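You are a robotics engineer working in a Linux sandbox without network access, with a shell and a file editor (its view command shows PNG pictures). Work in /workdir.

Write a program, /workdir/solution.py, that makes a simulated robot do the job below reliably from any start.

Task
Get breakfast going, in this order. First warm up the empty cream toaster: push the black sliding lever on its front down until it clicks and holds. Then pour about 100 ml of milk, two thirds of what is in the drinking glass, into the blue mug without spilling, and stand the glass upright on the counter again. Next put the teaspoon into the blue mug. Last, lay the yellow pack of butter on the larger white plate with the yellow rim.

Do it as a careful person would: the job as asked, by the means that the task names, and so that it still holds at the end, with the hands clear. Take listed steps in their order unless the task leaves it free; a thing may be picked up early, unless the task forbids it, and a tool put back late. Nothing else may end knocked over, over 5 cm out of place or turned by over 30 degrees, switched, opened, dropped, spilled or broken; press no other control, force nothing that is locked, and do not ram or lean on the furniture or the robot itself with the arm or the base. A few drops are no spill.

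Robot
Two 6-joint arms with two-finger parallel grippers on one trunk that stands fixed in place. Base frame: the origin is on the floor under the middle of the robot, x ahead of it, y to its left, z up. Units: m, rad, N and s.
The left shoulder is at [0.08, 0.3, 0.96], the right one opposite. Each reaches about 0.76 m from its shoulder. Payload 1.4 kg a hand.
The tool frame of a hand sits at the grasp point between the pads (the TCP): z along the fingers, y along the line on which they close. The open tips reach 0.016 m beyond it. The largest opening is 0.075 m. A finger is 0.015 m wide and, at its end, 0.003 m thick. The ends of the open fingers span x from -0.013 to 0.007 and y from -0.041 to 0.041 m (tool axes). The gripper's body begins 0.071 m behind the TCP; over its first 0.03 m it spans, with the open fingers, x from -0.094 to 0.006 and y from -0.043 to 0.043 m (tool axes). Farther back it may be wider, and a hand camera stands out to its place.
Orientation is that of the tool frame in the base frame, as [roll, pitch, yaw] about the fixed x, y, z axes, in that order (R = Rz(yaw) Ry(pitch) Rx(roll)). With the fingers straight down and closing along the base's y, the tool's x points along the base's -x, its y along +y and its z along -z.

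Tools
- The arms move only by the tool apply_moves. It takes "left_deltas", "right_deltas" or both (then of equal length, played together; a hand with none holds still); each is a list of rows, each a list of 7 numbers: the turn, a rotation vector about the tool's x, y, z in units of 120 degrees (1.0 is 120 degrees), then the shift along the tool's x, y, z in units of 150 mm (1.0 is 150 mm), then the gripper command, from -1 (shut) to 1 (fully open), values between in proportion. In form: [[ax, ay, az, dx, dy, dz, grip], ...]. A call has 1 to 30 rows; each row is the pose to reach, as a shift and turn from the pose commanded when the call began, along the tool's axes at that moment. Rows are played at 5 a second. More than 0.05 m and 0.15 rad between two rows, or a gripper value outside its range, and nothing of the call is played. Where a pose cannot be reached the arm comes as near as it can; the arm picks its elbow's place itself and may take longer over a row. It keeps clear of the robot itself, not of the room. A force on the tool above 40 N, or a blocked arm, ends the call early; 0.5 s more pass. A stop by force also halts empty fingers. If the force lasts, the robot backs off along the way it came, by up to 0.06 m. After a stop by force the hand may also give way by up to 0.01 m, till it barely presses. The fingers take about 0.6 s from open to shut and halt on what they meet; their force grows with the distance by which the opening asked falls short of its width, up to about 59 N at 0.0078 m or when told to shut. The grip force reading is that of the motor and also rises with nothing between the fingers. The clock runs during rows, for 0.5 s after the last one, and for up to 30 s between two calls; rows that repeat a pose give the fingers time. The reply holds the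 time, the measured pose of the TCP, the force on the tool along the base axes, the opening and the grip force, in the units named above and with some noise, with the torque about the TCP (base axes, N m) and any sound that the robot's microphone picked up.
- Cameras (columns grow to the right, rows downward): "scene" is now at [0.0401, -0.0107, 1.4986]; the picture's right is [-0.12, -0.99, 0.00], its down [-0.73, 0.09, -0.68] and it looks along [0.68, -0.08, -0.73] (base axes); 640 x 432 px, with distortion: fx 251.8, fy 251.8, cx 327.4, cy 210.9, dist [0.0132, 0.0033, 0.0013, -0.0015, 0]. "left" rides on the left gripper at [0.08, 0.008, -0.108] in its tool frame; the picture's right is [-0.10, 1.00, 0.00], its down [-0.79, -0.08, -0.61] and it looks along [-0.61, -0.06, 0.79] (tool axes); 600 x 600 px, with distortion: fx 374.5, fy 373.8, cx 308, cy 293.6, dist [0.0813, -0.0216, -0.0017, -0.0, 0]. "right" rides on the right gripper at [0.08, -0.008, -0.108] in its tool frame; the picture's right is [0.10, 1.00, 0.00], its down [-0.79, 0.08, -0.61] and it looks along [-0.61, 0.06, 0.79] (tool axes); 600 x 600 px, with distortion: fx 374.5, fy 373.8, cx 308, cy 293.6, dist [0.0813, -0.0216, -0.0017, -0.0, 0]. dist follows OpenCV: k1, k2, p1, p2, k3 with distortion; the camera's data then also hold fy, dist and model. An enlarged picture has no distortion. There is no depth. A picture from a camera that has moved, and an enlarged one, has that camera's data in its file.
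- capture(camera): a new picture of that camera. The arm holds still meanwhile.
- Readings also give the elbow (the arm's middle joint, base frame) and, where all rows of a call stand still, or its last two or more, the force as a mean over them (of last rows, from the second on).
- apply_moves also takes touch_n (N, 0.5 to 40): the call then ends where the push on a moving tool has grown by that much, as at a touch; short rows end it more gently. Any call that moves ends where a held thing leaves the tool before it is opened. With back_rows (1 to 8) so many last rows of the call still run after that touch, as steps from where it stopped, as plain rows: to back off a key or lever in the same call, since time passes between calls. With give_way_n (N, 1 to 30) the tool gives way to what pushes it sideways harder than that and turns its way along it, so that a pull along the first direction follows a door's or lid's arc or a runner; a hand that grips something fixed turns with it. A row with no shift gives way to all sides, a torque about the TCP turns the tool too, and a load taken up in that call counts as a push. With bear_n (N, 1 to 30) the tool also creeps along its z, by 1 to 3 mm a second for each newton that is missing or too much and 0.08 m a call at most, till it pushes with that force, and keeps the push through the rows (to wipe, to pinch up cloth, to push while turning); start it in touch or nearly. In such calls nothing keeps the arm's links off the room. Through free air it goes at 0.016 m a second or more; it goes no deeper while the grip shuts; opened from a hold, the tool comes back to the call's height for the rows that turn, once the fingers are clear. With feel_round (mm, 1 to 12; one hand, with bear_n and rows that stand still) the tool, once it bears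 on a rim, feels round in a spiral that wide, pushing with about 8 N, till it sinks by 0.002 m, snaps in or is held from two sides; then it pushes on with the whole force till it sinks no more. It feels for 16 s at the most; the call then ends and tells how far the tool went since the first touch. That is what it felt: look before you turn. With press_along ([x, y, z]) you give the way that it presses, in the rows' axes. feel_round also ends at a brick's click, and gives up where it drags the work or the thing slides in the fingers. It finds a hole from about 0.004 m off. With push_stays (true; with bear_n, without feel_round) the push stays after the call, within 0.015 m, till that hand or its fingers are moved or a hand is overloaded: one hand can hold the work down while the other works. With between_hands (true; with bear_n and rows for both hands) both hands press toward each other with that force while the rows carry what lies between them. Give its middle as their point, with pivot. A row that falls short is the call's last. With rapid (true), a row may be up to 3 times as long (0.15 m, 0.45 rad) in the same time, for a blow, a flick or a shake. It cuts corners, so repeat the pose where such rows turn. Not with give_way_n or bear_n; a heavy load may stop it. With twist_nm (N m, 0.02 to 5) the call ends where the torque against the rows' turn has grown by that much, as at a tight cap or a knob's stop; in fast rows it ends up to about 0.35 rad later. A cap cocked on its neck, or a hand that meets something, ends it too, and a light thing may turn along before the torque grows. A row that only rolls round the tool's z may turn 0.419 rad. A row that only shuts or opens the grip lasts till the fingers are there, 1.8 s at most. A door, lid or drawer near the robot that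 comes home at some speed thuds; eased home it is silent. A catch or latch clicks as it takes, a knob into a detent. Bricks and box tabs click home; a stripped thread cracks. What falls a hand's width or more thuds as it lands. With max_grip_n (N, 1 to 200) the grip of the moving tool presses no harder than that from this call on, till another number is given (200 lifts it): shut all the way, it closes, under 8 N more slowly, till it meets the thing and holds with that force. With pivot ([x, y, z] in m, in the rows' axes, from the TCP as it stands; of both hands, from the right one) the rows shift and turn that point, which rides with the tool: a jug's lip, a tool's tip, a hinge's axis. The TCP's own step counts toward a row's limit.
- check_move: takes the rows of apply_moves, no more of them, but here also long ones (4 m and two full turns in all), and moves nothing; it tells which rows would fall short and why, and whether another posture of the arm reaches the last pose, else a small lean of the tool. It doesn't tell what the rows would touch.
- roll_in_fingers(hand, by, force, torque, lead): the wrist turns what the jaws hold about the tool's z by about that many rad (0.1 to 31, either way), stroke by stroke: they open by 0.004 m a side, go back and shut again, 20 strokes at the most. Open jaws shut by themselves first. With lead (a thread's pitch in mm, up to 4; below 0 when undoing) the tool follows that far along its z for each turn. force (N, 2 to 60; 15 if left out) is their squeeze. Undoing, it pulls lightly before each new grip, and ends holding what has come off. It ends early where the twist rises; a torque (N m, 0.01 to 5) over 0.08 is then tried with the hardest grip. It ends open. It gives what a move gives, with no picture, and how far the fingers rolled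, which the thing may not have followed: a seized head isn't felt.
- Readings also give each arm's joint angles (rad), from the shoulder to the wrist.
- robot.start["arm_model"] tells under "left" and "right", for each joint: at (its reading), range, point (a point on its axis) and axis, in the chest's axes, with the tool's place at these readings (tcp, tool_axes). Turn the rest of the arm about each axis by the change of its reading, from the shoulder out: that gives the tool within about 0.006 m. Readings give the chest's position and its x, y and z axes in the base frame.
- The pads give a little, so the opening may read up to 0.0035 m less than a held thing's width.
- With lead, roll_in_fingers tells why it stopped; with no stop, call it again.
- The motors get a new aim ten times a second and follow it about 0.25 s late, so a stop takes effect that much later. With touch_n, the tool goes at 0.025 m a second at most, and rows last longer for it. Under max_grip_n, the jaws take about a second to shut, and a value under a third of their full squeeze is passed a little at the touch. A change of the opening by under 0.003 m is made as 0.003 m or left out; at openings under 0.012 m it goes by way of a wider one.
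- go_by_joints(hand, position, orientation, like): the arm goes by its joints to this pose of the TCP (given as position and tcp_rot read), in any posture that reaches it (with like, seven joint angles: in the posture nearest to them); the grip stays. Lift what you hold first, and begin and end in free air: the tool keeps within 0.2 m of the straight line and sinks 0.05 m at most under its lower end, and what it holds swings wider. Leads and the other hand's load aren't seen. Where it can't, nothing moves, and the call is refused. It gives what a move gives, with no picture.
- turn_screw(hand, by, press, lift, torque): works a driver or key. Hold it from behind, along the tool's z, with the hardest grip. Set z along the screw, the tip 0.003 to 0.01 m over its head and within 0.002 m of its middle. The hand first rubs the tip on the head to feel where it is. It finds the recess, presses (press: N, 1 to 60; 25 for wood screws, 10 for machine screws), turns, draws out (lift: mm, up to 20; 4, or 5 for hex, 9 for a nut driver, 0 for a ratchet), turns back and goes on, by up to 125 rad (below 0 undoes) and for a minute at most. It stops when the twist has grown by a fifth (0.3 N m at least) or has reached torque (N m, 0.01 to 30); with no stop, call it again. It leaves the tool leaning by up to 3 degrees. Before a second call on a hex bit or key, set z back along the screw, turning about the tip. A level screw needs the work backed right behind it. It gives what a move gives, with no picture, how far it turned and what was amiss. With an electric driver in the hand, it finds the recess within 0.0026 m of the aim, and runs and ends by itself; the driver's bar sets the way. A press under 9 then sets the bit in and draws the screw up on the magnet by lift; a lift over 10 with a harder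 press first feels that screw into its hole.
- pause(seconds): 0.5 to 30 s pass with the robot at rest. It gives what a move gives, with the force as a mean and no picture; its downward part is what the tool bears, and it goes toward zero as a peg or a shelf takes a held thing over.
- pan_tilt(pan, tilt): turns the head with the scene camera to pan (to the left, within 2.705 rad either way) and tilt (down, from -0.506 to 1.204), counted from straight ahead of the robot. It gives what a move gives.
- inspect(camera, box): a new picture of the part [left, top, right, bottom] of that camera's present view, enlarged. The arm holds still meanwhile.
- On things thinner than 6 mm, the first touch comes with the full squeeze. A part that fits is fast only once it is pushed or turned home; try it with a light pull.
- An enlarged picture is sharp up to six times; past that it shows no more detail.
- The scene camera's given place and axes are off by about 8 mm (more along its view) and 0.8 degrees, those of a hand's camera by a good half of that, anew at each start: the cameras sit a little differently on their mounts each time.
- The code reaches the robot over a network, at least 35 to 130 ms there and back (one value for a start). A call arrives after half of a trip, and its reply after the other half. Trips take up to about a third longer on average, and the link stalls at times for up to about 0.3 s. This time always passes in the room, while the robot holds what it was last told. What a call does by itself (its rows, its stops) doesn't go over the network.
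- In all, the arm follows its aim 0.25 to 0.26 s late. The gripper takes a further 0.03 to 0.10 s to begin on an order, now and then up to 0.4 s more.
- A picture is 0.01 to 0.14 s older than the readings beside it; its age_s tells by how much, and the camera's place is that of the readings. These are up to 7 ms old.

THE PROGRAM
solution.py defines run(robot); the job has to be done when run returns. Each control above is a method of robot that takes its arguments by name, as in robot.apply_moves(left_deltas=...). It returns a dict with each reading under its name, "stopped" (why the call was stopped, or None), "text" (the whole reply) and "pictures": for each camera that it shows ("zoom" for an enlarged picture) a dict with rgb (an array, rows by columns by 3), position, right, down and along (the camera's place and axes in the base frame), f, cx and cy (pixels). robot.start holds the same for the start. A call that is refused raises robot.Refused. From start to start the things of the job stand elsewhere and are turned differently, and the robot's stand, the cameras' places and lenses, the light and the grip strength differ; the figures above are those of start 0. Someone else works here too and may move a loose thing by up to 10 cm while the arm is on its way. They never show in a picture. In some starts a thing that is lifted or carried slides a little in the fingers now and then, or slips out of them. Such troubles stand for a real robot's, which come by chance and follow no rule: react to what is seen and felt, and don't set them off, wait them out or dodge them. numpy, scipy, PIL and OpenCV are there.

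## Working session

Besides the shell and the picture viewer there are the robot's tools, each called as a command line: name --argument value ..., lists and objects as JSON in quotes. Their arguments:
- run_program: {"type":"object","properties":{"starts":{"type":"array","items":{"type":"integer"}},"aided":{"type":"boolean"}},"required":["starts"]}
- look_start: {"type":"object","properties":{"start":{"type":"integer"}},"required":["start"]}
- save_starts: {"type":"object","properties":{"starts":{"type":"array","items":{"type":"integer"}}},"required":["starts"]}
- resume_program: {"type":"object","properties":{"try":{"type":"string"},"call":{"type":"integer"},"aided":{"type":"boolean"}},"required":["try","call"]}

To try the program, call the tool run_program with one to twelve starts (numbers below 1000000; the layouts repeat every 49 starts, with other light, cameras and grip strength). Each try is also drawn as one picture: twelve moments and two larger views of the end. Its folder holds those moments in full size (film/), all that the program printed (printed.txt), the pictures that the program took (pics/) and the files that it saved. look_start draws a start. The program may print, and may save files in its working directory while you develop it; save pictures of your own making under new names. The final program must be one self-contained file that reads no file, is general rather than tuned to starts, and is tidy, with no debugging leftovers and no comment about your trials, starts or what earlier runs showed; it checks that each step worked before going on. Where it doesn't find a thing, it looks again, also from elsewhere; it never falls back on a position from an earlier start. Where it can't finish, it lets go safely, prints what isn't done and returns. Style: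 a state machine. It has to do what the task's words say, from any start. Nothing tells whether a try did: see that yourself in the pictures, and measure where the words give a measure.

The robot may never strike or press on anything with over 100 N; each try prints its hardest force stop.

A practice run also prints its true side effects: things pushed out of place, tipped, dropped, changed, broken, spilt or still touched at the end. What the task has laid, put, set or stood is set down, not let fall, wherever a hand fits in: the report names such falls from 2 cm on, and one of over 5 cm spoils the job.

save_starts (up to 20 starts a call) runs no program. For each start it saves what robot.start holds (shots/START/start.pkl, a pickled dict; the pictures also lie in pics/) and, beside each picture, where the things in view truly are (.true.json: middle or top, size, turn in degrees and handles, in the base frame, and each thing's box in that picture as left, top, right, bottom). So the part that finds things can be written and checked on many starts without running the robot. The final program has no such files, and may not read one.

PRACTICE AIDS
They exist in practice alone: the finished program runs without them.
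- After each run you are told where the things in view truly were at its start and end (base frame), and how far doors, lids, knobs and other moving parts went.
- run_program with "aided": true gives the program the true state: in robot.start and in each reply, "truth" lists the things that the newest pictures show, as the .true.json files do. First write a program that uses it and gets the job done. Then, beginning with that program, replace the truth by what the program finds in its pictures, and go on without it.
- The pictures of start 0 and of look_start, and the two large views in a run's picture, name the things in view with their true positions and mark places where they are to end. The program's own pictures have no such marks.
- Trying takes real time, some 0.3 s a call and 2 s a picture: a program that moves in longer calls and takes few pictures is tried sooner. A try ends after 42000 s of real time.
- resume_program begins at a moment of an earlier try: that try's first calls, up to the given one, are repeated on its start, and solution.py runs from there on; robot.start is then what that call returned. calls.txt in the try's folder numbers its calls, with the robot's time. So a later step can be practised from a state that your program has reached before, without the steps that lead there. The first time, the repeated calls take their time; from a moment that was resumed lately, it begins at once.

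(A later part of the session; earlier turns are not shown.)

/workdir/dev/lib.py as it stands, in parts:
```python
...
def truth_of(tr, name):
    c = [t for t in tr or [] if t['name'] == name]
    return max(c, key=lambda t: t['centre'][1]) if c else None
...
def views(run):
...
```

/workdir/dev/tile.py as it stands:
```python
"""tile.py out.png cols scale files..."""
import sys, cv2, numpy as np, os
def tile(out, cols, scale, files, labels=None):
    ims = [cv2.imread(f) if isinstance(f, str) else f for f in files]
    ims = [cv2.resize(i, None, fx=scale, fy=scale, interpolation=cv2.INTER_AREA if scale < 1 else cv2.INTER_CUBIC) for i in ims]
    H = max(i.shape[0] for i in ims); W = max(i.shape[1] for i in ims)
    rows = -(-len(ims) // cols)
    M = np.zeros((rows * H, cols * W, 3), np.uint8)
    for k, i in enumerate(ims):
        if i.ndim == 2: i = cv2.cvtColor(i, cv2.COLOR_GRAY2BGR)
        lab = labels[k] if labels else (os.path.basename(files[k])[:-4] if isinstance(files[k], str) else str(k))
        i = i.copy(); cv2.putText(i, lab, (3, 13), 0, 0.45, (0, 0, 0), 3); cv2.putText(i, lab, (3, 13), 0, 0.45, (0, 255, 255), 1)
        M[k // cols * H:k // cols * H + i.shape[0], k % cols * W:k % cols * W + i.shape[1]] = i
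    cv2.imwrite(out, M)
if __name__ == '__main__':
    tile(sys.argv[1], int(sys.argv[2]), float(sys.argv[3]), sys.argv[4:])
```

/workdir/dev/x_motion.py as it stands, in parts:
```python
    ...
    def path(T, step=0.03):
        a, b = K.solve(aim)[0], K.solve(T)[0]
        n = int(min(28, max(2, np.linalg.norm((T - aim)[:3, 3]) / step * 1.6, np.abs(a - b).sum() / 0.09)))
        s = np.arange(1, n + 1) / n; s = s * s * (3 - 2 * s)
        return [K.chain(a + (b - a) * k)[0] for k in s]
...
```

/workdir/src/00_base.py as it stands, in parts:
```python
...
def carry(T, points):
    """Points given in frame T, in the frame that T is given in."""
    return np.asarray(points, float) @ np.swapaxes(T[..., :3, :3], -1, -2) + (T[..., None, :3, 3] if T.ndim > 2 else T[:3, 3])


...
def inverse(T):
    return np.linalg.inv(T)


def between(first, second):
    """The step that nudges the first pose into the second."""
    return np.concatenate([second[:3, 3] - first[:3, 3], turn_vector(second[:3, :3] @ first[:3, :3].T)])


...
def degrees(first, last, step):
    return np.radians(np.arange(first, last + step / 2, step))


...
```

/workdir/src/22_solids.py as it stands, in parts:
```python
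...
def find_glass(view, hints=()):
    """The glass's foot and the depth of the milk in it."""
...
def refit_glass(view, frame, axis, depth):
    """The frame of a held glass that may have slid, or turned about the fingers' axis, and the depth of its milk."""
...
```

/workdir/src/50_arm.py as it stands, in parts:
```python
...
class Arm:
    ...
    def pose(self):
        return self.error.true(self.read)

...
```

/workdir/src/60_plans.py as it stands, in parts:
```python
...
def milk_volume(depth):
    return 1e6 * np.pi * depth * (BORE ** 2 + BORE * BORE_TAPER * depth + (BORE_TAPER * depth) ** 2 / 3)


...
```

```bash
cd /workdir; for f in /tmp/t32.py /tmp/t27.py /tmp/t36.py; do echo "=== $f"; cat $f; done
```

```text
=== /tmp/t32.py
import sys; sys.path.insert(0,'/workdir/dev')
from lib import *
D=pickle.load(open('/tmp/looks2.pkl','rb'))
def mk(K,T):
    v=View.__new__(View); v.K,v.T=K,T; return v
def resid(r,T,plate,p):
    v=mk(r['K'],T@r['mount']); out=[]
    if len(r['pts']):
        far=np.linalg.norm(r['pts']-v.eye,axis=1)[:,None]
        out.append(((v.project(r['pts'])-r['px'])/v.K[0,0]*far/(p['s0']+p['s1']*far)).ravel()*np.sqrt(min(1,p['n']/len(far))))
    if len(r['ring'])>=10 and p['nr']:
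        q=v.drop(r['ring'],RING_HEIGHT); rad=(q-plate)*(1,1,0); far=np.linalg.norm(q-v.eye,axis=1)
        m=(np.linalg.norm(rad,axis=1)-RING_RADIUS)*v.rays(r['ring'])[:,2]/np.hypot(v.rays(r['ring'])[:,2],(v.rays(r['ring'])*unit(rad)).sum(1))/(p['r0']+p['s1']*far)
        out.append(m/(1+(m/2)**2)**0.25*np.sqrt(p['nr']/96))
    return np.concatenate(out) if out else np.zeros(0)
def run(s,p,old=False):
    d=D[s]; E={c:PoseError(Kinematics(d['st']['arm_model'][c],np.array(d['st']['chest position']))) for c in('left','right')}; lastq={}; res=[]
    for r in d['rows']:
        e=E[r['cam']]; q=e.kinematics.solve(r['read'])[0]; mv=min(np.abs(q-lastq.get(r['cam'],q)).sum(),2.0); lastq[r['cam']]=q
        if old:
            if r['located']: e.learn(r['read'],r['T']@inverse(r['mount']))
            res.append((r,e.true(r['read']),None,None)); continue
        e.doubt=e.doubt+np.diag(np.square([p['j0']]*3+[p['j1']]*3+[p['h0']]*3+[p['h1']]*3+[0]*6))*(mv+p['m0'])
        H=e.effects(r['read']); S=H@e.doubt@H.T; W=np.linalg.cholesky(np.linalg.inv(S)).T; pred=e.true(r['read'])
        x=np.zeros(6); nis=None
        if len(resid(r,pred,d['plate'],p)):
            f=lambda x: np.concatenate([resid(r,nudged(pred,x),d['plate'],p),W@x])
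            b=optimize.least_squares(f,between(pred,r['T']@inverse(r['mount'])),x_scale=0.01,method='lm',max_nfev=40); x=b.x
            C=np.linalg.inv(b.jac.T@b.jac); G=e.doubt@H.T@np.linalg.inv(S)
            e.state=e.state+G@x; e.doubt=e.doubt-G@(S-C)@G.T; nis=np.sum((W@x)**2)
        res.append((r,e.true(r['read']),x,nis))
    return res
def errors(s,res):
    held={}; out=[]
    for r,T,x,nis in res:
        c=r['cam']
        if r['by']=='hold':
            n=min(r['truth'],key=lambda n:np.linalg.norm(r['truth'][n]-T[:3,3])); held[c]=(n,carry(inverse(T),r['truth'][n]),0); continue
        if r['by'] in('approach','ready') or (c=='right' and 'spoon' in r['by']): held.pop(c,None)
        if (s,r['i']) in (('10',50),('10',71),('10',72)): continue
        if c in held:
            n,loc,k=held[c]
            if n=='drinking glass' and s in('1','10','51'): continue
            if n=='teaspoon' and (r['by']=='set_down' or (r['by']=='pass_spoon' and k>=2)): continue
            held[c]=(n,loc,k+(r['by']=='pass_spoon'))
            if n in r['truth']: out.append((s,r['i'],r['by'],1000*(carry(T,loc)-r['truth'][n])))
    return out
P0=dict(s0=0.0003,s1=0.001,n=10,nr=20,r0=0.0005,j0=0.001,j1=0.004,h0=0.001,h1=0.001,m0=0.1)
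def score(p,old=False,show=False):
    E=[e for s in D for e in errors(s,run(s,p,old))]; n=np.array([np.linalg.norm(e[3]) for e in E])
    if show:
        for e in E:
            if np.linalg.norm(e[3])>show: print('  ',*e[:3],e[3].round(1))
    return 'n %d rms %.2f med %.2f max %.1f | pass rms %.2f'%(len(n),np.sqrt(np.mean(n**2)),np.median(n),n.max(),np.sqrt(np.mean([x**2 for x,e in zip(n,E) if e[2]=='pass_spoon'])))
if __name__=='__main__':
    print('old',score(P0,True,4)); print('new',score(P0,False,3.5))
    for k,vs in dict(s0=(0.00015,0.0006),s1=(0.0003,0.003),n=(4,30),nr=(0,8,50),j0=(0.0003,0.003),j1=(0.001,0.01),h0=(0.0003,0.003),h1=(0.0003,0.004),m0=(0.02,0.4)).items():
        for v in vs: print(k,v,score({**P0,k:v}))
=== /tmp/t27.py
import sys; sys.path.insert(0,'/workdir/dev')
from lib import *
NECK=np.array([0,0,0.01])
def pinched(frame):
    R=turn(np.cross(frame[:3,0],unit(frame[:3,0]*(1,0,1))))@frame[:3,:3]
    return pose(carry(frame,NECK)*(1,0,1),R)@pose(-NECK)
def slid(frame,x): return pose((x[0],0,x[1]),turn([0,x[2],0]))@frame
def fit(views,frame_at,seeds,steps,prior):
    cues=[[blur(steel(v),size) for size in (max(0.0015/v.pixel_size(frame_at(seeds[0])[:3,3]),1.5),0.8)] for v in views]
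    found=[]
    for x in seeds:
        for k,step in enumerate((3,1)):
            r=simplex(lambda x: prior(x)-sum(spoon_match(v,c[k],frame_at(x)).sum() for v,c in zip(views,cues))/2,x,step*np.array(steps)); x=r.x
        found.append((-r.fun,x,[spoon_match(v,c[1],frame_at(x)).round(2) for v,c in zip(views,cues)]))
    return max(found,key=lambda f:f[0])
ims=[];names=[]
for s in '0 1 2 4 5 6 10 51'.split():
    L=views(s); p=[i for i,e in enumerate(L) if e['by']=='pass_spoon'][0]; h=p-2
    t=truth_of(L[h-2]['truth'],'teaspoon'); F=find_spoon(L[h-2]['view'],on_counter(t['centre']),0.03)[0]
    f0=inverse(L[h]['pose'])@F; f=pinched(f0)
    print(s,'neck',1000*carry(f0,NECK).round(4),'th %.0f skew %.1f'%(np.degrees(np.arctan2(f[0,0],f[2,0])),np.degrees(f0[1,0])))
    z=L[p+1]['view']; z.free[:]=True
    T=L[p]['pose']; corners=np.column_stack(combinations(*[[-1,1]]*3))
    z.hide([carry(T,q) for q in [finger_points(0.005,-1),finger_points(0.005,1),RAIL,corners*(0.03,0.03,0.05)+(-0.044,0,-0.15)]],4)
    for name,vs,T in (('lift',[L[h+1]['view']],L[h+1]['pose']),('pass',[L[p]['view']],L[p]['pose']),('both',[L[p]['view'],z],L[p]['pose'])):
        t0=time.time()
        seeds=[(0,0,0)]+[(0.008*np.cos(a),0.008*np.sin(a),0) for a in degrees(0,270,90)]+[(0,0,0.2),(0,0,-0.2)]
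        sc,x,m=fit(vs,lambda x:T@slid(f,x),seeds,(0.001,0.001,0.02),lambda x:0.03*np.sum(np.square(np.array(x)/(0.01,0.01,0.2))))
        print('   ',name,'%.2f'%sc,'%.1f %.1f %.1f°'%(1000*x[0],1000*x[1],np.degrees(x[2])),*m,'%.1fs'%(time.time()-t0))
    for v in vs:
        im=bgr(v)
        for G,col in ((f,(0,255,255)),(slid(f,x),(255,0,255))): dots(im,v.project(carry(T@G,np.concatenate(spoon_outline())[::2,0])),col,1)
        c=np.int32(v.project((T@f)[:3,3])).clip(150,np.array(im.shape[1::-1])-150); im=im[c[1]-150:c[1]+150,c[0]-150:c[0]+150]
        ims.append(im.copy()); names.append(s)
tile('/tmp/a.png',6,0.9,ims,names)
=== /tmp/t36.py
import sys; sys.path.insert(0,'/workdir/dev')
from lib import *
def dark_in_mug(view,foot):
    size=view.pixel_size(foot+MUG_HEIGHT*UP); grey=blur(view.grey,0.7)
    inside=view.silhouette(circle(MUG_RADIUS-0.007,MUG_HEIGHT)+foot)
    lightest=cv2.morphologyEx(grey*inside,cv2.MORPH_CLOSE,np.ones((int(0.014/size),)*2))
    m=inside&(grey<0.7*lightest)
    return m.sum()*size**2*1e6,m
def agree(view,foot):
    body=view.silhouette(np.vstack([circle(MUG_RADIUS-0.007,h) for h in (0.008,0.07)])+foot)&~view.silhouette(circle(MUG_RADIUS+0.004,MUG_HEIGHT)+foot)&view.free
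    return body.sum()*view.pixel_size(foot)**2*1e4,(view.tint('blue')[body]>0.2).mean() if body.any() else -1
ims=[];names=[]
for s in '0 1 2 4 5 6 10 51'.split():
    L=views(s); a=[i for i,e in enumerate(L) if e['by']=='set_down'][0]; a=[i for i in range(a,len(L)) if L[i]['cam']=='zoom'][1]
    b=[i for i,e in enumerate(L) if e['by']=='put_spoon'][-1]; o=[]
    for i in (a,b+1,b):
        v=L[i]['view']; f=find_mug(v,[f[0]] if i==b else [])
        if f is None: o.append('none'); continue
        ar,m=dark_in_mug(v,f[0]); o.append('%.0f'%ar); im=bgr(v); im[m]=(255,0,255)
        c=np.int32(v.project(f[0]+0.07*UP)).clip(110,np.array(im.shape[1::-1])-110); ims.append(im[c[1]-110:c[1]+110,c[0]-110:c[0]+110].copy()); names.append('%s:%d'%(s,i))
    foot=find_mug(L[a]['view'])[0]; h=[i for i,e in enumerate(L) if e['by']=='hold'][0]; p=[i for i,e in enumerate(L) if e['by']=='pour_milk'][0]
    g=find_glass(L[h-2]['view']); G=inverse(L[h]['pose'])@pose(g[0])
    for i in (p-2,p-1,p):
        v=L[i]['view']
        if L[i]['cam']!='zoom': v.hide([carry(L[i]['pose']@G,glass_balls()[:,:3])],8)
        o.append('| %s %.1fcm2 %.2f'%(L[i]['cam'],*agree(v,foot)))
    print(s,*o)
tile('/tmp/a.png',9,0.8,ims,names)
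```

```bash
cd /workdir; for f in /tmp/t22.py /tmp/t23.py dev/world.py dev/layouts.py dev/ls.py dev/see.py dev/mix.py; do echo "=== $f"; cat $f; done; python3 dev/layouts.py; ls runs; cp /tmp/t2[237].py /tmp/t3[26].py dev/
```

```text
=== /tmp/t22.py
import sys; sys.path.insert(0,'/workdir/dev')
from world import *
ang=lambda T:'az %.0f dip %.0f'%(np.degrees(bearing(T[:3,2])),np.degrees(np.arcsin(-T[2,2])))
for s in range(40):
    w=world(s); a=w.left; room=w.room.without('spoon'); t0=time.time()
    B,c=plan_butter_grasp(a,w.butter,w.plate,room)
    if B is None: print(s,'none'); continue
    P=pose((0.24, 0.52, 1.0), tool_axes(0.9, 1.3))
    o=[]
    for back in (0.11,0.08,0.05):
        G=backed(B,back); path,spare=a.way(P,G,room)
        o.append('| %.3f %.3f %.3f'%(a.kinematics.slack(G),a.gap(G,room),spare))
    print(s,ang(B),'roll %.0f c %.1f'%(np.degrees(a.kinematics.solve(B)[0][5]),c),*o,'%.1fs'%(time.time()-t0))
=== /tmp/t23.py
import sys; sys.path.insert(0,'/workdir/dev')
from world import *
L=views('0'); M=CounterMap([e['view'] for e in L[:4]])
ang=lambda T:'az %.0f dip %.0f'%(np.degrees(bearing(T[:3,2])),np.degrees(np.arcsin(-T[2,2])))
th=lambda f: np.degrees(np.arctan2(f[0,0],f[2,0]))
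for s in range(40):
    w=world(s); t0=time.time(); o=[]
    G,c=plan_spoon_grasp(w.left,w.spoon,w.room); f=inverse(G)@w.spoon
    o.append('S %s th %.0f c %.2f'%(ang(G),th(f),c))
    room=w.room.without('spoon')
    w.left.load=Load('spoon',f,w.spoon,spoon_balls(),0.2)
    holds=[(h,plan_dip(w.right,h,w.mug,room)[2]) for h in spoon_holds(-0.05,degrees(0,45,15))]
    o.append('holds '+''.join('x' if np.isfinite(c) else '.' for h,c in holds))
    try:
        g,h=plan_pass(w.left,w.right,[x for x in holds if np.isfinite(x[1])],w.plate,room,M); t=g@f@inverse(h)
        o.append('| give %s take %s at %s th %.0f side %d see %.1f %.1f cam %.2f %.2f'%(ang(g),ang(t),((g@f)[:3,3]-w.plate).round(2),th(h),h[1,2],sight_of_stone(w.left,g[None],M)[0],sight_of_stone(w.right,t[None],M)[0],(g@w.left.mount)[2,3]-COUNTER,(t@w.right.mount)[2,3]-COUNTER))
    except Trouble as e: o.append(str(e))
    print(s,*o,'%.1fs'%(time.time()-t0))
=== dev/world.py
import sys; sys.path.insert(0,'/workdir/dev')
from lib import *
from layouts import layout
import types
def world(s):
    D=layout(s); st=pickle.load(open(f'/workdir/shots/{s}/start.pkl','rb')); rb=types.SimpleNamespace(start=st)
    top=lambda n: max(D[n],key=lambda t:t['centre'][1])
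    off={0:np.zeros(3)}; 
    plate=on_counter(top('plate')['centre']); m=top('enamel mug'); yaw=np.radians(m['yaw']); mug=on_counter(m['centre'])-0.0195*heading(yaw)
    glass=on_counter(top('drinking glass')['centre']); b=top('butter pack'); sp=top('teaspoon')
    k=plate-on_counter((0.58,-0.02)) if s!=8 else np.zeros(3)
    toaster=lying([0.657+k[0],0.1875+k[1],np.radians(186)])
    butter=lying([*b['centre'][:2],np.radians(b['yaw'])]); spoon=lying([*sp['centre'][:2],np.radians(sp['yaw'])])
    cyl=lambda c,R,H: turned(np.array(c)+k[:2],lambda r,h: beyond(r-R,h-H))
    room=Room(counter=lambda p:p[...,2]-COUNTER,plate=plate_solid(plate),toaster=toaster_solid(toaster),lever=lever_solid(toaster,LEVER_TRAVEL),mug=mug_solid(mug,[yaw]),glass=glass_solid(glass),butter=butter_solid(butter),spoon=spoon_solid(spoon),
      clutter=union(cyl((0.814,-0.136),0.1,0.22),cyl((0.74,-0.5),0.095,0.3),cyl((0.555,-0.63),0.05,0.08)))
    return types.SimpleNamespace(left=Arm(rb,'left'),right=Arm(rb,'right'),room=room,plate=plate,mug=mug,glass=glass,toaster=toaster,butter=butter,spoon=spoon)
if __name__=='__main__':
  vol=milk_volume(0.055); brim,last=tilt_keeping(vol),tilt_keeping(vol/3); print(vol,np.degrees([brim,last]))
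  for s in range(40):
    w=world(s); t0=time.time(); o=[]
    T=plan_press(w.left,w.toaster,w.room); o.append('press dip %.0f'%np.degrees(np.arcsin(-T[2,2])))
    try:
        room=w.room.without('glass'); G=plan_glass_grasp(w.right,w.glass,w.mug,room,brim,last); g=shifted(G,-w.glass)
        tw,sp,c=plan_pour(w.right,g,w.mug,room,brim,last)
        o.append('grasp az %.0f dip %.0f h %.3f gap %.3f | toward %.0f aside %.0f cost %.2f'%(np.degrees(bearing(G[:3,2])),np.degrees(np.arcsin(-G[2,2])),g[2,3],w.right.gap(G,room,OPEN),np.degrees(tw),np.degrees(wrap(sp+bearing(g[:3,2]))),c))
    except Trouble as e: o.append(str(e))
    print(s,*o,'%.1fs'%(time.time()-t0))
=== dev/layouts.py
import json,glob,numpy as np
def layout(s):
    T=[]
    for f in glob.glob(f'/workdir/shots/{s}/pics/*.true.json'): T+=json.load(open(f))['things']
    D={}
    for t in T:
        if 'centre' not in t and 'top' not in t: continue
        n=t['name']
        D.setdefault(n,[])
        if not any(u.get('centre',u.get('top'))==t.get('centre',t.get('top')) for u in D[n]): D[n].append(t)
    return D
if __name__=='__main__':
    for s in range(40):
        D=layout(s); o=[]
        def f(n,k=0):
            if n not in D: return '-'
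            c=sorted(D[n],key=lambda t:-t.get('centre',t.get('top'))[1])
            if k>=len(c): return '-'
            t=c[k]; p=t.get('centre',t.get('top')); return '%.0f,%.0f,%.0f'%(p[0]*100,p[1]*100,t.get('yaw',0))
        print(s,'T',f('toaster'),'P',f('plate'),'G',f('drinking glass'),'M',f('enamel mug'),'Y',f('enamel mug',1),'S',f('teaspoon'),'B',f('butter pack'),'K',f('kettle'),'J',f('coffee jug'))
=== dev/ls.py
from lib import *
L=views(sys.argv[1]); o=[]
for i,e in enumerate(L):
    k=e['cam'][0]+':'+e['by']+('!' if e['located'] is False else '')
    if o and o[-1][1]==k: continue
    o.append((i,k))
print(' '.join('%d=%s'%x for x in o),len(L))
=== dev/see.py
"""see.py run|start cols scale [indices]: montage of a recorded run's views -> /tmp/a.png (hand views turned upright)"""
from lib import *
L=views(sys.argv[1]); idx=eval(sys.argv[4]) if len(sys.argv)>4 else range(len(L))
idx=[i for i in idx if -len(L)<=i<len(L)]
ims=[bgr(L[i]['view']) if L[i]['cam']=='zoom' else bgr(L[i]['view'])[:470][::-1,::-1].copy() for i in idx]
tile('/tmp/a.png',int(sys.argv[2]),float(sys.argv[3]),ims,['%d c%d %s %s'%(i,L[i]['n'],L[i]['by'],{True:'',False:'LOST',None:''}[L[i]['located']]) for i in idx]); print(len(L),'views')
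=== dev/mix.py
"""mix.py cols scale start:idx,idx ... -> /tmp/a.png"""
from lib import *
ims=[];names=[]
for a in sys.argv[3:]:
    s,idx=a.split(':'); L=views(s)
    for i in eval('['+idx+']'):
        e=L[i]; ims.append(bgr(e['view']) if e['cam']=='zoom' else bgr(e['view'])[:470][::-1,::-1].copy()); names.append('%s:%d %s %s'%(s[-8:],i,e['by'],'LOST' if e['located'] is False else ''))
tile('/tmp/a.png',int(sys.argv[1]),float(sys.argv[2]),ims,names)
0 T 79,20,-84 P 58,-2,0 G 58,-21,-104 M 57,-35,-106 Y 54,-62,160 S 53,18,-124 B 53,31,20 K 81,-16,-104 J 74,-50,176
1 T - P 58,-2,0 G 55,-24,123 M 55,-45,-116 Y 54,-62,160 S 51,18,38 B 51,33,30 K 81,-16,-104 J 74,-50,176
2 T 79,20,-84 P 58,-2,0 G 54,-20,0 M 49,-40,-90 Y 54,-62,160 S 49,19,128 B 55,34,-52 K - J -
3 T - P 58,-2,0 G 60,-20,-160 M 50,-40,160 Y 54,-62,160 S 52,18,54 B 52,35,31 K 81,-16,-104 J 74,-50,176
4 T 79,15,-84 P 58,-7,0 G 49,-26,177 M 59,-38,75 Y - S 51,18,174 B 54,31,-172 K - J -
5 T - P 58,-2,0 G 56,-26,13 M 55,-38,-164 Y 54,-62,160 S 56,24,74 B 49,37,-177 K 81,-16,-104 J 74,-50,176
6 T 79,20,-84 P 58,-2,0 G 56,-28,-121 M 56,-40,-88 Y 54,-62,160 S 53,21,175 B 57,31,-76 K 81,-16,-104 J 74,-50,176
7 T - P 63,-7,0 G 55,-26,114 M 68,-34,-69 Y 59,-67,160 S 56,10,-15 B 56,30,-142 K - J -
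8 T 79,20,-84 P 56,-6,-89 G 50,-30,179 M 53,-46,-161 Y 54,-62,160 S 51,19,-157 B 55,32,-63 K - J -
9 T 79,15,-84 P 58,-7,0 G 55,-25,176 M 56,-50,-91 Y 54,-67,160 S 52,12,3 B 52,24,62 K 81,-21,-104 J -
10 T - P 63,-7,0 G 61,-33,25 M 60,-49,-76 Y 59,-67,160 S 56,15,-165 B 59,30,14 K - J -
11 T 79,15,-84 P 58,-7,0 G 54,-31,-103 M 53,-44,63 Y 54,-67,160 S 50,15,-157 B 57,29,-105 K 81,-21,-104 J 74,-55,176
12 T 79,20,-84 P 58,-2,0 G 59,-20,-77 M 61,-32,22 Y 54,-62,160 S 53,20,145 B 55,32,173 K 81,-16,-104 J 74,-50,176
13 T 79,25,-84 P 58,3,0 G 61,-16,166 M 51,-22,-86 Y 54,-57,160 S 51,22,19 B 53,32,46 K - J 74,-45,176
14 T - P 63,3,0 G 56,-16,78 M 56,-27,-172 Y 59,-57,160 S 59,27,-55 B 60,40,-84 K - J 79,-45,176
15 T 79,15,-84 P 58,-7,0 G 52,-26,90 M 56,-47,-133 Y 54,-67,160 S 50,14,-174 B 58,29,89 K - J -
16 T - P 63,-2,0 G 54,-20,175 M 67,-29,-103 Y 59,-62,160 S 59,22,-20 B 62,36,152 K - J -
17 T 79,25,-84 P 58,3,0 G 48,-16,77 M 58,-42,-82 Y - S 54,28,140 B 54,39,-10 K - J 74,-45,176
18 T 79,25,-84 P 58,3,0 G 61,-16,95 M 50,-23,-85 Y 54,-57,160 S 48,26,-119 B 57,40,-36 K - J -
19 T - P 63,-2,0 G 64,-21,101 M 61,-42,-83 Y 59,-62,160 S 59,22,-6 B 63,33,158 K - J -
20 T 79,20,-84 P 58,-2,0 G 60,-20,-91 M 50,-32,149 Y 54,-62,160 S 51,18,-158 B 56,30,-8 K - J -
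21 T - P 58,-2,0 G 61,-20,-3 M 58,-46,-102 Y 54,-62,160 S 57,21,-63 B 50,34,-21 K 81,-16,-104 J 74,-50,176
22 T - P 58,-2,0 G 53,-25,-107 M 51,-40,-114 Y 54,-62,160 S 52,21,-58 B 51,35,-39 K - J -
23 T 79,20,-84 P 58,-2,0 G 49,-21,-120 M 50,-43,-45 Y 54,-62,160 S 52,18,45 B 58,34,-107 K - J -
24 T - P 63,3,0 G 54,-25,103 M 66,-24,178 Y 59,-57,160 S 55,24,72 B 64,35,-92 K - J 79,-45,176
25 T 79,25,-84 P 58,3,0 G 58,-15,-175 M 56,-42,-84 Y 54,-57,160 S 48,28,110 B 66,40,-172 K - J 74,-45,176
26 T - P 58,-2,0 G 60,-21,-166 M 51,-39,-150 Y 54,-62,160 S 50,19,167 B 49,37,-2 K - J -
27 T 79,25,-84 P 58,3,0 G 56,-14,176 M 51,-40,-111 Y 54,-57,160 S 54,24,-41 B 51,38,-19 K - J -
28 T 79,25,-84 P 58,3,0 G 54,-20,73 M 53,-33,62 Y 54,-57,160 S 53,22,-161 B 52,38,-83 K - J -
29 T 79,25,-84 P 58,3,0 G 57,-15,170 M 51,-37,-154 Y 54,-57,160 S 55,24,162 B 56,37,-30 K - J -
30 T - P 63,3,0 G 55,-16,75 M 56,-33,125 Y 59,-57,160 S 57,24,-16 B 57,37,-110 K - J 79,-45,176
31 T 79,20,-84 P 58,-2,0 G 63,-21,-87 M 49,-38,92 Y 54,-62,160 S 57,18,42 B 58,34,105 K - J -
32 T 79,20,-84 P 58,-2,0 G 57,-21,170 M 60,-34,74 Y 54,-62,160 S 50,20,-146 B 60,35,-91 K 81,-16,-104 J 74,-50,176
33 T 79,20,-84 P 58,-2,0 G 51,-24,-3 M 56,-36,-100 Y 54,-62,160 S 51,20,-26 B 58,36,-76 K - J -
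34 T - P 63,-2,0 G 58,-21,175 M 55,-42,74 Y 59,-62,160 S 61,17,177 B 60,35,-22 K - J -
35 T 79,15,-84 P 58,-7,0 G 54,-25,0 M 54,-37,-33 Y - S 53,14,8 B 58,25,94 K - J -
36 T 79,25,-84 P 58,3,0 G 59,-16,-170 M 50,-31,121 Y 54,-57,160 S 57,25,101 B 60,42,157 K - J -
37 T - P 63,3,0 G 59,-18,-154 M 55,-31,-21 Y 59,-57,160 S 61,28,-15 B 61,38,139 K - J -
38 T 79,20,-84 P 58,-2,0 G 59,-20,-77 M 50,-45,-176 Y 54,-62,160 S 54,18,-31 B 55,31,166 K 81,-16,-104 J 74,-50,176
39 T 79,20,-84 P 58,-2,0 G 48,-22,4 M 55,-45,177 Y 54,-62,160 S 56,18,-147 B 55,34,25 K - J -
003_start0
004_start0
005_start1
006_start0
006_start1
006_start4
007_start51
007_start52
007_start54
007_start56
007_start62
007_start63
007_start73
007_start74
008_start49
009_start0
010_start0
011_start0
012_start1
012_start10
012_start2
012_start4
012_start5
012_start51
012_start6
012_start7
```

```bash
cd /workdir; ls runs/012_start2 runs/012_start2/film; cat runs/012_start2/printed.txt; python3 dev/ls.py 2; head -30 runs/012_start2/calls.txt | cut -c1-200
```

```text
runs/012_start2:
calls.txt
film
film.png
log.pkl
pics
printed.txt
solution.py

runs/012_start2/film:
00_0s.png
01_12s.png
02_35s.png
03_64s.png
04_82s.png
05_105s.png
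06_130s.png
07_159s.png
08_190s.png
09_243s.png
10_296s.png
11_333s.png
survey: the mug is not to be seen
empty 0.0 -1/5 12/6 25/6 35/7 51/8 76/8 78/11 78/11 g2/151ml/0.99 g0/151ml/1.00 g0/152ml/0.95 mug False 0 last [1. 1. 3.] 74.0/74.4 g1/54ml/0.90 g1/51ml/0.97 spoon 0.0048 pass 0.0025 butter 0.0612 0=z:survey 4=z:<genexpr> 18=r:seek 24=z:survey 28=z:<genexpr> 30=z:toaster_is_on 31=l:ready 32=l:press_lever 34=z:toaster_is_on 35=z:glance 36=r:ready 37=z:glance 38=r:approach 40=r:approach! 41=r:hold! 42=r:weigh_glass! 43=r:weigh_glass 44=z:glance 45=r:weigh_glass 46=z:glance 47=r:pour_milk 49=z:pour_milk 50=r:weigh_glass 52=r:set_down 53=r:set_down! 54=z:glance 57=l:approach 60=l:hold 61=l:take_spoon 62=l:pass_spoon 63=z:pass_spoon 64=r:pass_spoon 66=z:pass_spoon 67=l:pass_spoon 68=r:pass_spoon 70=l:pass_spoon 71=z:pass_spoon 72=z:glance 73=r:put_spoon 74=z:put_spoon 75=r:put_spoon 76=z:put_spoon 77=r:put_spoon 78=z:glance 81=l:approach 84=l:hold 85=l:take_butter 86=z:glance 87=l:lay_butter 88=l:set_down! 90=z:glance 92
1 3.8 s apply_moves
2 5.4 s apply_moves
3 6.5 s pan_tilt
4 6.6 s capture
5 6.6 s inspect
6 6.7 s inspect
7 6.8 s inspect
8 6.9 s inspect
9 8.5 s inspect
10 8.6 s inspect
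11 8.7 s inspect
12 8.8 s inspect
13 8.8 s inspect
14 8.9 s inspect
15 9.0 s inspect
16 9.1 s inspect
17 9.2 s inspect
18 9.3 s inspect
19 9.4 s inspect
20 9.5 s inspect
21 9.6 s inspect
22 9.7 s inspect
23 12.5 s apply_moves
24 12.6 s capture
25 16.3 s apply_moves
26 19.1 s apply_moves
27 19.1 s capture
28 22.6 s apply_moves
29 26.6 s apply_moves
30 26.6 s capture
```

View /workdir/start0/pics/000_scene.png

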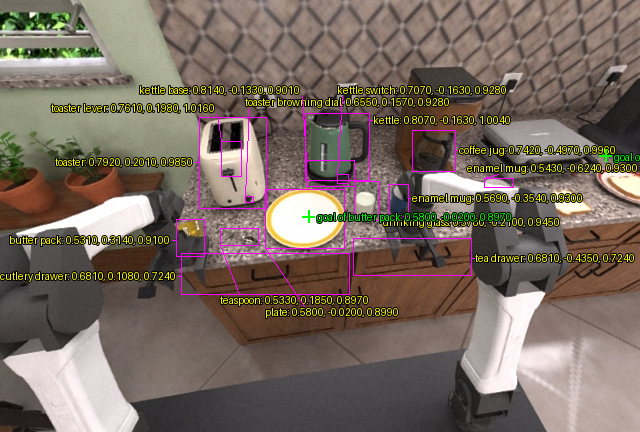

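```bash
cd /workdir; python3 dev/see.py 2 3 0.7 "[2,4,5,37,44,55]"
```

```text
92 views
```

View /tmp/a.png

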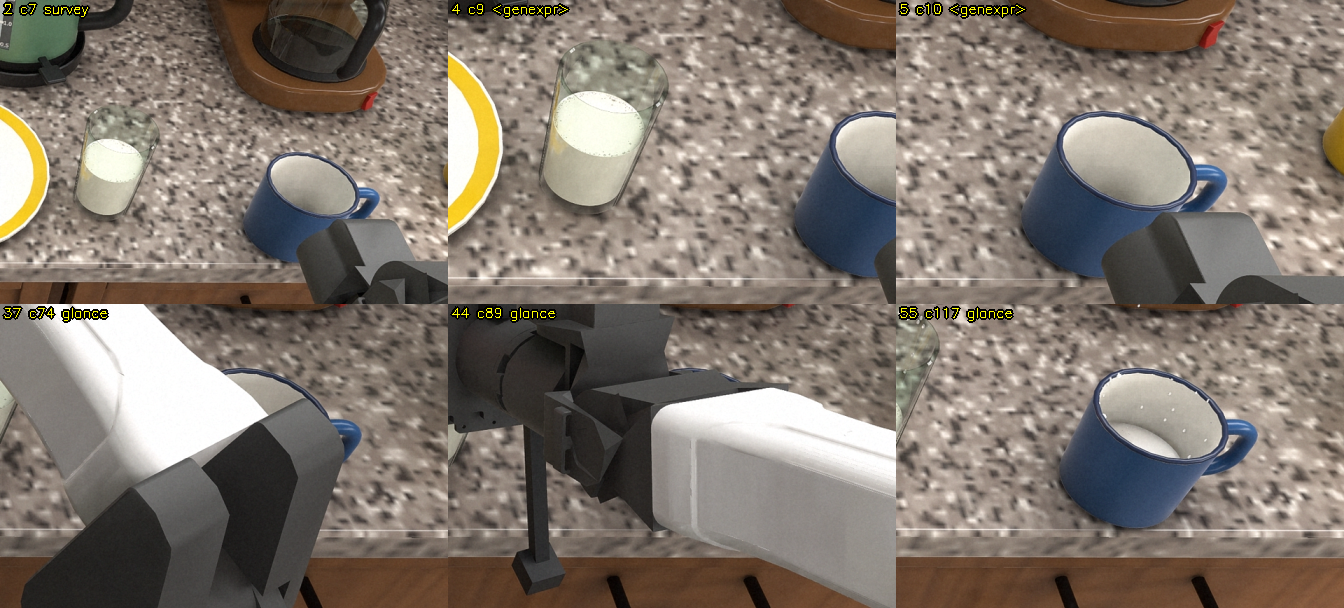

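```bash
cd /workdir; for r in runs/01[0-2]_*; do echo "== $r"; cut -c1-420 $r/printed.txt; echo; done
```

```text
== runs/010_start0
   lever [ 10.  -3.  -2. -18. -59.   1.] [ 6.  -1.8  5.2]
   lever [  3.   1. -16.  -4. -42.   5.] [-2.2  0.8  1.8]
   lever [  3.   0. -25.  -4. -35.   3.] [-1.3 -0.3  5.6]
   lever [  5.  -1. -40.  -7. -31.   1.] [ 0.5 -0.9  6.8]
   lever [  5.  -1. -55.  -5. -26.  -1.] [1.2 0.  9.3]
   lever [  5.  -1. -78.  -4. -18.   3.] [ 0.2 -1.   9.1]
   lever [  5.  -2. -79. -10. -31.   2.] [ 1.3 -1.  11.6]
   lever [  5.  -2. -81. -10. -35.   2.] [ 0.7 -1.  11.6]
take_glass: the glass is no longer where it was
   glass (array([-0.,  0.,  0.,  1., -4.,  0.]), 151, np.float64(1.0))
   glass (array([-0.,  0., -0., -1.,  7.,  0.]), 151, np.float64(1.0))
   glass (array([ 0., -0.,  0., -1., -2., -0.]), 151, np.float64(0.99))
   mug False [0. 0. 0.] [-60.  19.  56.  91.]
   poised [   5.    2.   35.    5. -112.    1.]
pour_milk: the right arm is held up
recover: the right arm is held up
recover: the right arm is held up
recover: the right arm is held up
recover: the right arm is held up
recover: the right arm is held up
recover: the right arm is held up
  [89 heard: pop]
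recover: the right arm is held up
recover: the right arm is held up
recover: the right arm is held up
recover: the right arm is held up
Not done: pour the milk and stand the glass on the counter
Not done: put the teaspoon into the mug
Not done: lay the butter on the plate

== runs/011_start0
   lever [  8.  -2.  -0. -14. -60.  -4.] [ 4.9 -2.2  4.9]
   lever [  5.  -1. -12.  -8. -38.  -1.] [-0.9 -0.3  2.6]
   lever [  4.  -0. -27.  -4. -34.   4.] [-0.3  1.   4.1]
   lever [  5.  -0. -42. -10. -35.   6.] [ 3.1 -1.3  8. ]
   lever [  5.  -1. -56. -10. -31.   2.] [ 2.1 -0.7  8.4]
   lever [  4.  -1. -78.  -2.  -6.   3.] [-0.1  0.2  8.3]
   lever [  5.  -3. -79. -11. -37.   0.] [ 2.2 -1.8 11.1]
   lever [  5.  -2. -80.  -8. -36.   0.] [-1.5  0.2 11.9]
   glass (array([-0., -0.,  0.,  1., -4.,  0.]), 151, np.float64(0.97))
   glass (array([ 0., -0., -0.,  0., -2., -0.]), 151, np.float64(0.96))
   glass (array([ 0., -0., -0.,  6.,  5., -0.]), 152, np.float64(1.0))
   mug False [0. 0. 0.] [-80.  18.  56.  74.]
   poised [ -2.   0.  -1. -21.   3.  10.]
   last [ -1.   0.  -6. -32.  13.   4.] 72.72653200192804
   glass (array([ 0.,  0., -0.,  3.,  3., -0.]), 60, np.float64(0.98))
   glass (array([-0., -0.,  0.,  1., -5., -0.]), 60, np.float64(0.92))
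  [77 heard: pop]
   spoon opening 0.0049 [ 1. -2. -1.  3.  1. 35.]
   pass opening 0.0029 [ 1.  1.  2.  8. -6.  1.]
   butter opening 0.0611 [ 1. -0.  1. -2. -7.  0.]

== runs/012_start1
empty 0.0 -0/5 11/5 22/6 35/8 51/9 77/7 78/11 79/13 g1/150ml/0.98 g1/150ml/0.98 g1/151ml/0.92 mug False 0 last [ 1. -2. -4.] 73.4/74.2 g12/65ml/0.89 g1/64ml/0.89 g0/64ml/0.86 mug False 0 last [-2. -0. -1.] 72.6/74.2 g1/62ml/0.93 g11/62ml/0.87   [80 heard: pop]
spoon 0.0049   [106 stopped: stopped in row 6 (left hand): the held thing left the tool; the commanded pose is now the measured one]
pass_spoon: the left arm was stopped: stopped in row 6 (left hand): the held thing left the tool; the commanded pose is now the measured one
spoon 0.0053 pass 0.0024 butter 0.0612 

== runs/012_start10
empty 0.0 -2/6 -0/5 5/5 16/8 30/7 41/10 49/12 59/12 81/13 82/14 82/13 g0/151ml/0.99 g1/151ml/0.97 g2/152ml/0.93 mug False 0 last [-1. -1. -3.] 73.8/74.4 g12/72ml/0.95 g0/73ml/0.96 g0/73ml/0.95 mug False 0 last [-2. -0. -3.] 72.8/74.4 g0/59ml/0.96 g0/56ml/0.87   [89 heard: pop]
spoon 0.005 pass 0.0006 butter 0.0611 

== runs/012_start2
survey: the mug is not to be seen
empty 0.0 -1/5 12/6 25/6 35/7 51/8 76/8 78/11 78/11 g2/151ml/0.99 g0/151ml/1.00 g0/152ml/0.95 mug False 0 last [1. 1. 3.] 74.0/74.4 g1/54ml/0.90 g1/51ml/0.97 spoon 0.0048 pass 0.0025 butter 0.0612 

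== runs/012_start4
empty 0.0 -1/6 5/6 20/6 37/9 51/9 76/7 77/12 78/13 g1/151ml/1.00 g1/150ml/0.97 g1/150ml/0.99 mug True 0 last [-0.  3. -1.] 73.9/74.5 g2/55ml/0.97 g1/54ml/0.92   [89 heard: pop]
spoon 0.0051 pass 0.0025 take_butter: the butter is no longer where it was
take_butter: the butter is no longer where it was
take_butter: the butter is no longer where it was
take_butter: the butter is no longer where it was
take_butter: the butter is no longer where it was
take_butter: the butter is no longer where it was
Not done: lay the butter on the plate

== runs/012_start5
empty 0.0 -0/4 10/5 22/6 32/7 46/9 77/4 79/10 80/11 g2/151ml/0.98 g0/151ml/1.00 g1/152ml/0.98 mug False 0 last [-2.  1. -5.] 72.9/74.4 g3/67ml/0.90 g0/67ml/0.90 g1/68ml/0.89 mug False 0 last [-1. -0. -1.] 73.3/74.4 g1/60ml/0.91 g0/56ml/0.89   [80 heard: pop]
spoon 0.0051 pass 0.0026 butter 0.0611 

== runs/012_start51
empty 0.0 1/5 14/6 28/7 40/7 54/9 77/8 78/11 80/11 g2/150ml/1.00 g1/150ml/0.99 g1/151ml/0.92 mug False 0 last [ 2. -1. -1.] 73.5/74.4 g9/54ml/0.88 g10/57ml/0.89 spoon 0.0048 pass 0.0024 butter 0.0612 

== runs/012_start6
empty 0.0 -1/4 11/6 22/5 37/5 52/9 76/10 78/11 79/14 g1/152ml/1.00 g0/151ml/1.00 g1/151ml/0.96 mug False 0 last [-1. -1. -3.] 73.7/74.4 g4/62ml/0.97 g1/62ml/0.93   [84 heard: pop]
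spoon 0.0053 pass 0.0026 take_butter: the left arm has no free way
take_butter: the left arm has no free way
take_butter: the left arm has no free way
take_butter: the left arm has no free way
take_butter: the left arm has no free way
take_butter: the left arm has no free way
Not done: lay the butter on the plate

== runs/012_start7
empty 0.0 -0/4 1/3 7/4 17/4 26/8 36/8 47/10 59/11 84/13 84/13 85/14 g1/151ml/1.00 g0/151ml/0.99 g0/151ml/1.00 mug True 1 last [-1.  0. -3.] 73.1/74.4 g1/60ml/0.90 g0/60ml/0.92   [82 heard: pop]
spoon 0.005 pass_spoon: the hands cannot meet
spoon 0.005 pass_spoon: the hands cannot meet
spoon 0.005 pass_spoon: the hands cannot meet
spoon 0.0053 pass_spoon: the hands cannot meet
spoon 0.0053 pass_spoon: the hands cannot meet
spoon 0.005 pass_spoon: the hands cannot meet
Not done: put the teaspoon into the mug
Not done: lay the butter on the plate
```

```bash
cd /workdir; cat > /tmp/t40.py <<'EOF'
import sys; sys.path.insert(0,'/workdir/dev')
from lib import *
for s in '1 10 51 2'.split():
    L=views(s); h=[i for i,e in enumerate(L) if e['by']=='hold'][0]
    print(s)
    for i in range(h,h+13):
        e=L[i]; t=truth_of(e['truth'],'drinking glass')
        if e['cam']=='right' and t: print('  ',i,e['by'],e['located'],(1000*carry(inverse(e['pose']),t['centre'])).round(1),'op',e['opening'],'z %.3f'%t['centre'][2])
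print(t)
EOF
python3 /tmp/t40.py
```

```text
1
   16 hold True [ 3.2 -7.5 25.4] op 0.0675 z 0.945
   17 weigh_glass True [ 3.2 -7.5 25.4] op 0.0675 z 0.945
   18 weigh_glass True [ 2.6 -8.3 25.4] op 0.0675 z 0.949
   20 weigh_glass True [ 3.6 13.5 22.3] op 0.0675 z 0.970
   22 pour_milk True [ 1.4 14.1 17.7] op 0.0665 z 0.998
   23 pour_milk True [ 1.5 15.6 15. ] op 0.0665 z 1.008
   25 weigh_glass True [ 2.7 13.4 24.6] op 0.0658 z 0.960
   26 weigh_glass True [ 2.7 13.5 24.5] op 0.0658 z 0.960
   28 weigh_glass True [ 1.6 12.9 24.1] op 0.0658 z 0.970
10
   16 hold True [ 6.6  9.9 16. ] op 0.0678 z 0.945
   17 weigh_glass True [ 6.6  9.9 16. ] op 0.0678 z 0.945
   18 weigh_glass True [ 6.   9.9 16.1] op 0.0677 z 0.948
   20 weigh_glass True [11.3 14.7  6.7] op 0.0661 z 0.969
   22 pour_milk True [15.7 12.6 14.4] op 0.0656 z 0.994
   23 pour_milk True [16.2 10.4 18.2] op 0.0656 z 1.007
   25 weigh_glass True [ 9.4 14.1  9.1] op 0.0656 z 0.969
   26 weigh_glass True [ 9.3 14.1  9.1] op 0.0656 z 0.969
   28 weigh_glass True [ 9.6 14.2  8.7] op 0.0656 z 0.973
51
   32 hold False [ 8.9  2.6 11.3] op 0.0686 z 0.945
   33 weigh_glass False [ 8.9  2.6 11.3] op 0.0686 z 0.945
   34 weigh_glass True [ 8.   4.1 11.5] op 0.0686 z 0.948
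   36 weigh_glass True [10.4  0.9  7. ] op 0.0686 z 0.962
   38 pour_milk True [11.6  2.4  9.6] op 0.0686 z 0.997
   39 pour_milk True [11.7  0.9 11.2] op 0.0686 z 1.010
   41 weigh_glass True [10.1  2.3  7.9] op 0.0686 z 0.968
   42 weigh_glass True [ 8.2  4.5 11.4] op 0.0684 z 0.961
   43 set_down True [ 8.   4.4 11.6] op 0.0684 z 0.954
   44 set_down False [ 7.2  4.5 11.8] op 0.0684 z 0.945
2
   41 hold False [ 9.2 14.5 10. ] op 0.0683 z 0.945
   42 weigh_glass False [ 9.2 14.5 10. ] op 0.0683 z 0.945
   43 weigh_glass True [ 8.1 15.3 10.9] op 0.0683 z 0.952
   45 weigh_glass True [15.1  7.5 -2.5] op 0.0683 z 0.967
   47 pour_milk True [21.8  5.1  4.8] op 0.0683 z 0.992
   48 pour_milk True [22.9  1.8  9.8] op 0.0683 z 1.016
   50 weigh_glass True [15.   7.8 -2.5] op 0.0681 z 0.978
   51 weigh_glass True [ 7.1 15.9 10.4] op 0.0668 z 0.961
   52 set_down True [ 7.1 15.3 10.4] op 0.0668 z 0.959
   53 set_down False [ 6.1 15.5 11. ] op 0.0668 z 0.946
{'name': 'drinking glass', 'centre': [0.538, -0.202, 0.946], 'size': [0.072, 0.068, 0.11], 'yaw': 4.0, 'tilt': 1, 'foot_top_z': [0.89, 1.002]}
```

```bash
cd /workdir; cat > /tmp/t40.py <<'EOF'
import sys; sys.path.insert(0,'/workdir/dev')
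from lib import *
for s in '1 10 51 2 5'.split():
    L=views(s); h=[i for i,e in enumerate(L) if e['by']=='hold'][0]
    g=find_glass(L[h-2]['view']); G=inverse(L[h]['pose'])@pose(g[0]); depth=g[1]
    print(s)
    for i in range(h,h+22):
        e=L[i]; t=truth_of(e['truth'],'drinking glass')
        if e['cam']=='right' and t and e['by'] in('hold','weigh_glass','pour_milk','set_down'):
            F=e['pose']@G; r=refit_glass(e['view'],F,e['pose'][:3,1],depth)
            o=''
            if r: o='fit: dpos %s dang %.1f tilt %.1f ml %.0f share %.2f'%((1000*(r[0]@pose((0,0,0.055))-F@pose((0,0,0.055)))[:3,3]).round(1),np.degrees(between(F,r[0])[3:]@e['pose'][:3,1]),np.degrees(np.arccos(r[0][2,2])),milk_volume(r[1]),r[2])
            print('  ',i,e['by'][:5],'truth tilt',t.get('tilt'),'nominal %.1f'%np.degrees(np.arccos(F[2,2])),'d',(1000*(t['centre']-carry(F,(0,0,0.055)))).round(0),o)
            if r and e['by']=='weigh_glass': depth=r[1]
EOF
python3 /tmp/t40.py
```

```text
1
   16 hold truth tilt 0 nominal 0.0 d [19. -6. -0.] fit: dpos [-0.9 -0.4  0.5] dang -0.7 tilt 0.7 ml 150 share 1.00
   17 weigh truth tilt 0 nominal 0.0 d [19. -6. -0.] fit: dpos [-0.8 -0.4  0.5] dang -0.7 tilt 0.7 ml 150 share 0.98
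   18 weigh truth tilt 2 nominal 2.4 d [20. -6. -0.] fit: dpos [-0.3 -0.7  0.3] dang -1.1 tilt 1.3 ml 150 share 0.98
   20 weigh truth tilt 2 nominal 2.2 d [19. -6.  0.] fit: dpos [-0.6 -0.2  0.3] dang -0.6 tilt 1.6 ml 151 share 0.92
   22 pour_ truth tilt 47 nominal 48.4 d [18. -6.  0.] fit: dpos [-1.8 -0.9  0.1] dang -4.0 tilt 44.9 ml 146 share 0.97
   23 pour_ truth tilt 72 nominal 73.9 d [18. -6.  1.] 
   25 weigh truth tilt 3 nominal 2.5 d [20. -9. -0.] fit: dpos [ 0.5 -2.9  0.2] dang -5.2 tilt 2.7 ml 64 share 0.88
   26 weigh truth tilt 3 nominal 2.5 d [20. -9.  0.] fit: dpos [ 0.5 -3.   0.2] dang -5.2 tilt 2.7 ml 64 share 0.89
   28 weigh truth tilt 1 nominal 5.2 d [20. -9.  0.] fit: dpos [ 0.4 -2.6  0.2] dang -5.4 tilt 0.5 ml 64 share 0.86
   30 pour_ truth tilt 62 nominal 66.8 d [21. -8. -2.] fit: dpos [ 0.3  7.3 -6.4] dang -5.3 tilt 62.3 ml 72 share 0.75
   31 pour_ truth tilt 72 nominal 77.1 d [20. -7. -2.] 
   33 weigh truth tilt 1 nominal 6.1 d [20. -9.  0.] fit: dpos [ 0.3 -2.6  0.2] dang -5.4 tilt 0.7 ml 62 share 0.93
   34 weigh truth tilt 3 nominal 6.5 d [24. -5.  3.] fit: dpos [4.6 0.3 3. ] dang -9.8 tilt 3.3 ml 62 share 0.84
   35 set_d truth tilt 1 nominal 10.1 d [25. -5.  3.] fit: dpos [5.6 0.3 2.2] dang -9.1 tilt 1.0 ml 63 share 0.89
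   36 set_d truth tilt 0 nominal 9.5 d [25. -5.  2.] fit: dpos [5.8 0.3 2.2] dang -9.2 tilt 0.4 ml 63 share 0.86
10
   16 hold truth tilt 0 nominal nan d [11.  9.  0.] fit: dpos [-0.3  0.   0.1] dang 0.1 tilt 0.1 ml 151 share 0.99
   17 weigh truth tilt 0 nominal 0.0 d [11.  9. -0.] fit: dpos [-0.4  0.1  0.2] dang -0.1 tilt 0.1 ml 151 share 0.99
   18 weigh truth tilt 2 nominal 2.2 d [12.  9.  0.] fit: dpos [ 0.1  0.2 -0. ] dang -0.6 tilt 1.6 ml 151 share 0.97
   20 weigh truth tilt 2 nominal 2.2 d [13.  7.  0.] fit: dpos [ 1.6 -0.7 -0.1] dang 0.5 tilt 2.6 ml 152 share 0.93
   22 pour_ truth tilt 45 nominal 47.4 d [14.  6. -2.] fit: dpos [ 2.1 -2.8 -1.8] dang -6.3 tilt 42.7 ml 147 share 1.00
   23 pour_ truth tilt 71 nominal 73.4 d [15.  7. -2.] fit: dpos [ 12.5  12.8 -19. ] dang -6.6 tilt 68.4 ml 145 share 0.65
   25 weigh truth tilt 3 nominal 1.3 d [14.  4.  1.] fit: dpos [ 2.5 -3.2  0.2] dang -4.4 tilt 3.4 ml 73 share 0.95
   26 weigh truth tilt 3 nominal 1.3 d [14.  4.  1.] fit: dpos [ 2.5 -3.4  0.2] dang -4.2 tilt 3.3 ml 73 share 0.95
   28 weigh truth tilt 0 nominal 4.1 d [14.  5.  1.] fit: dpos [ 2.8 -3.6 -0.2] dang -3.8 tilt 0.3 ml 74 share 0.95
   30 pour_ truth tilt 61 nominal 63.8 d [14.  7. -2.] fit: dpos [ 3.7  6.7 -7.1] dang -6.4 tilt 58.8 ml 88 share 0.85
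   31 pour_ truth tilt 73 nominal 75.8 d [14.  7. -2.] fit: dpos [ -2.    7.2 -14.7] dang -10.6 tilt 67.7 ml 139 share 0.64
   33 weigh truth tilt 1 nominal 5.0 d [14.  4. -0.] fit: dpos [ 2.7 -3.5 -0.2] dang -4.1 tilt 1.0 ml 59 share 0.96
   34 weigh truth tilt 1 nominal 5.2 d [15.  9. -1.] fit: dpos [ 4.3  0.2 -0.2] dang -3.8 tilt 1.4 ml 56 share 0.91
   35 set_d truth tilt 1 nominal 4.7 d [16.  9.  0.] fit: dpos [ 4.3  0.1 -0. ] dang -3.8 tilt 0.9 ml 56 share 0.92
   36 set_d truth tilt 0 nominal 3.8 d [16.  9. -0.] fit: dpos [3.9 0.  0.4] dang -4.3 tilt 0.6 ml 55 share 0.93/tmp/t40.py:13: RuntimeWarning: invalid value encountered in arccos
  print('  ',i,e['by'][:5],'truth tilt',t.get('tilt'),'nominal %.1f'%np.degrees(np.arccos(F[2,2])),'d',(1000*(t['centre']-carry(F,(0,0,0.055)))).round(0),o)
Traceback (most recent call last):
  File "/tmp/t40.py", line 5, in <module>
    g=find_glass(L[h-2]['view']); G=inverse(L[h]['pose'])@pose(g[0]); depth=g[1]
                                                               ~^^^
TypeError: 'NoneType' object is not subscriptable
```

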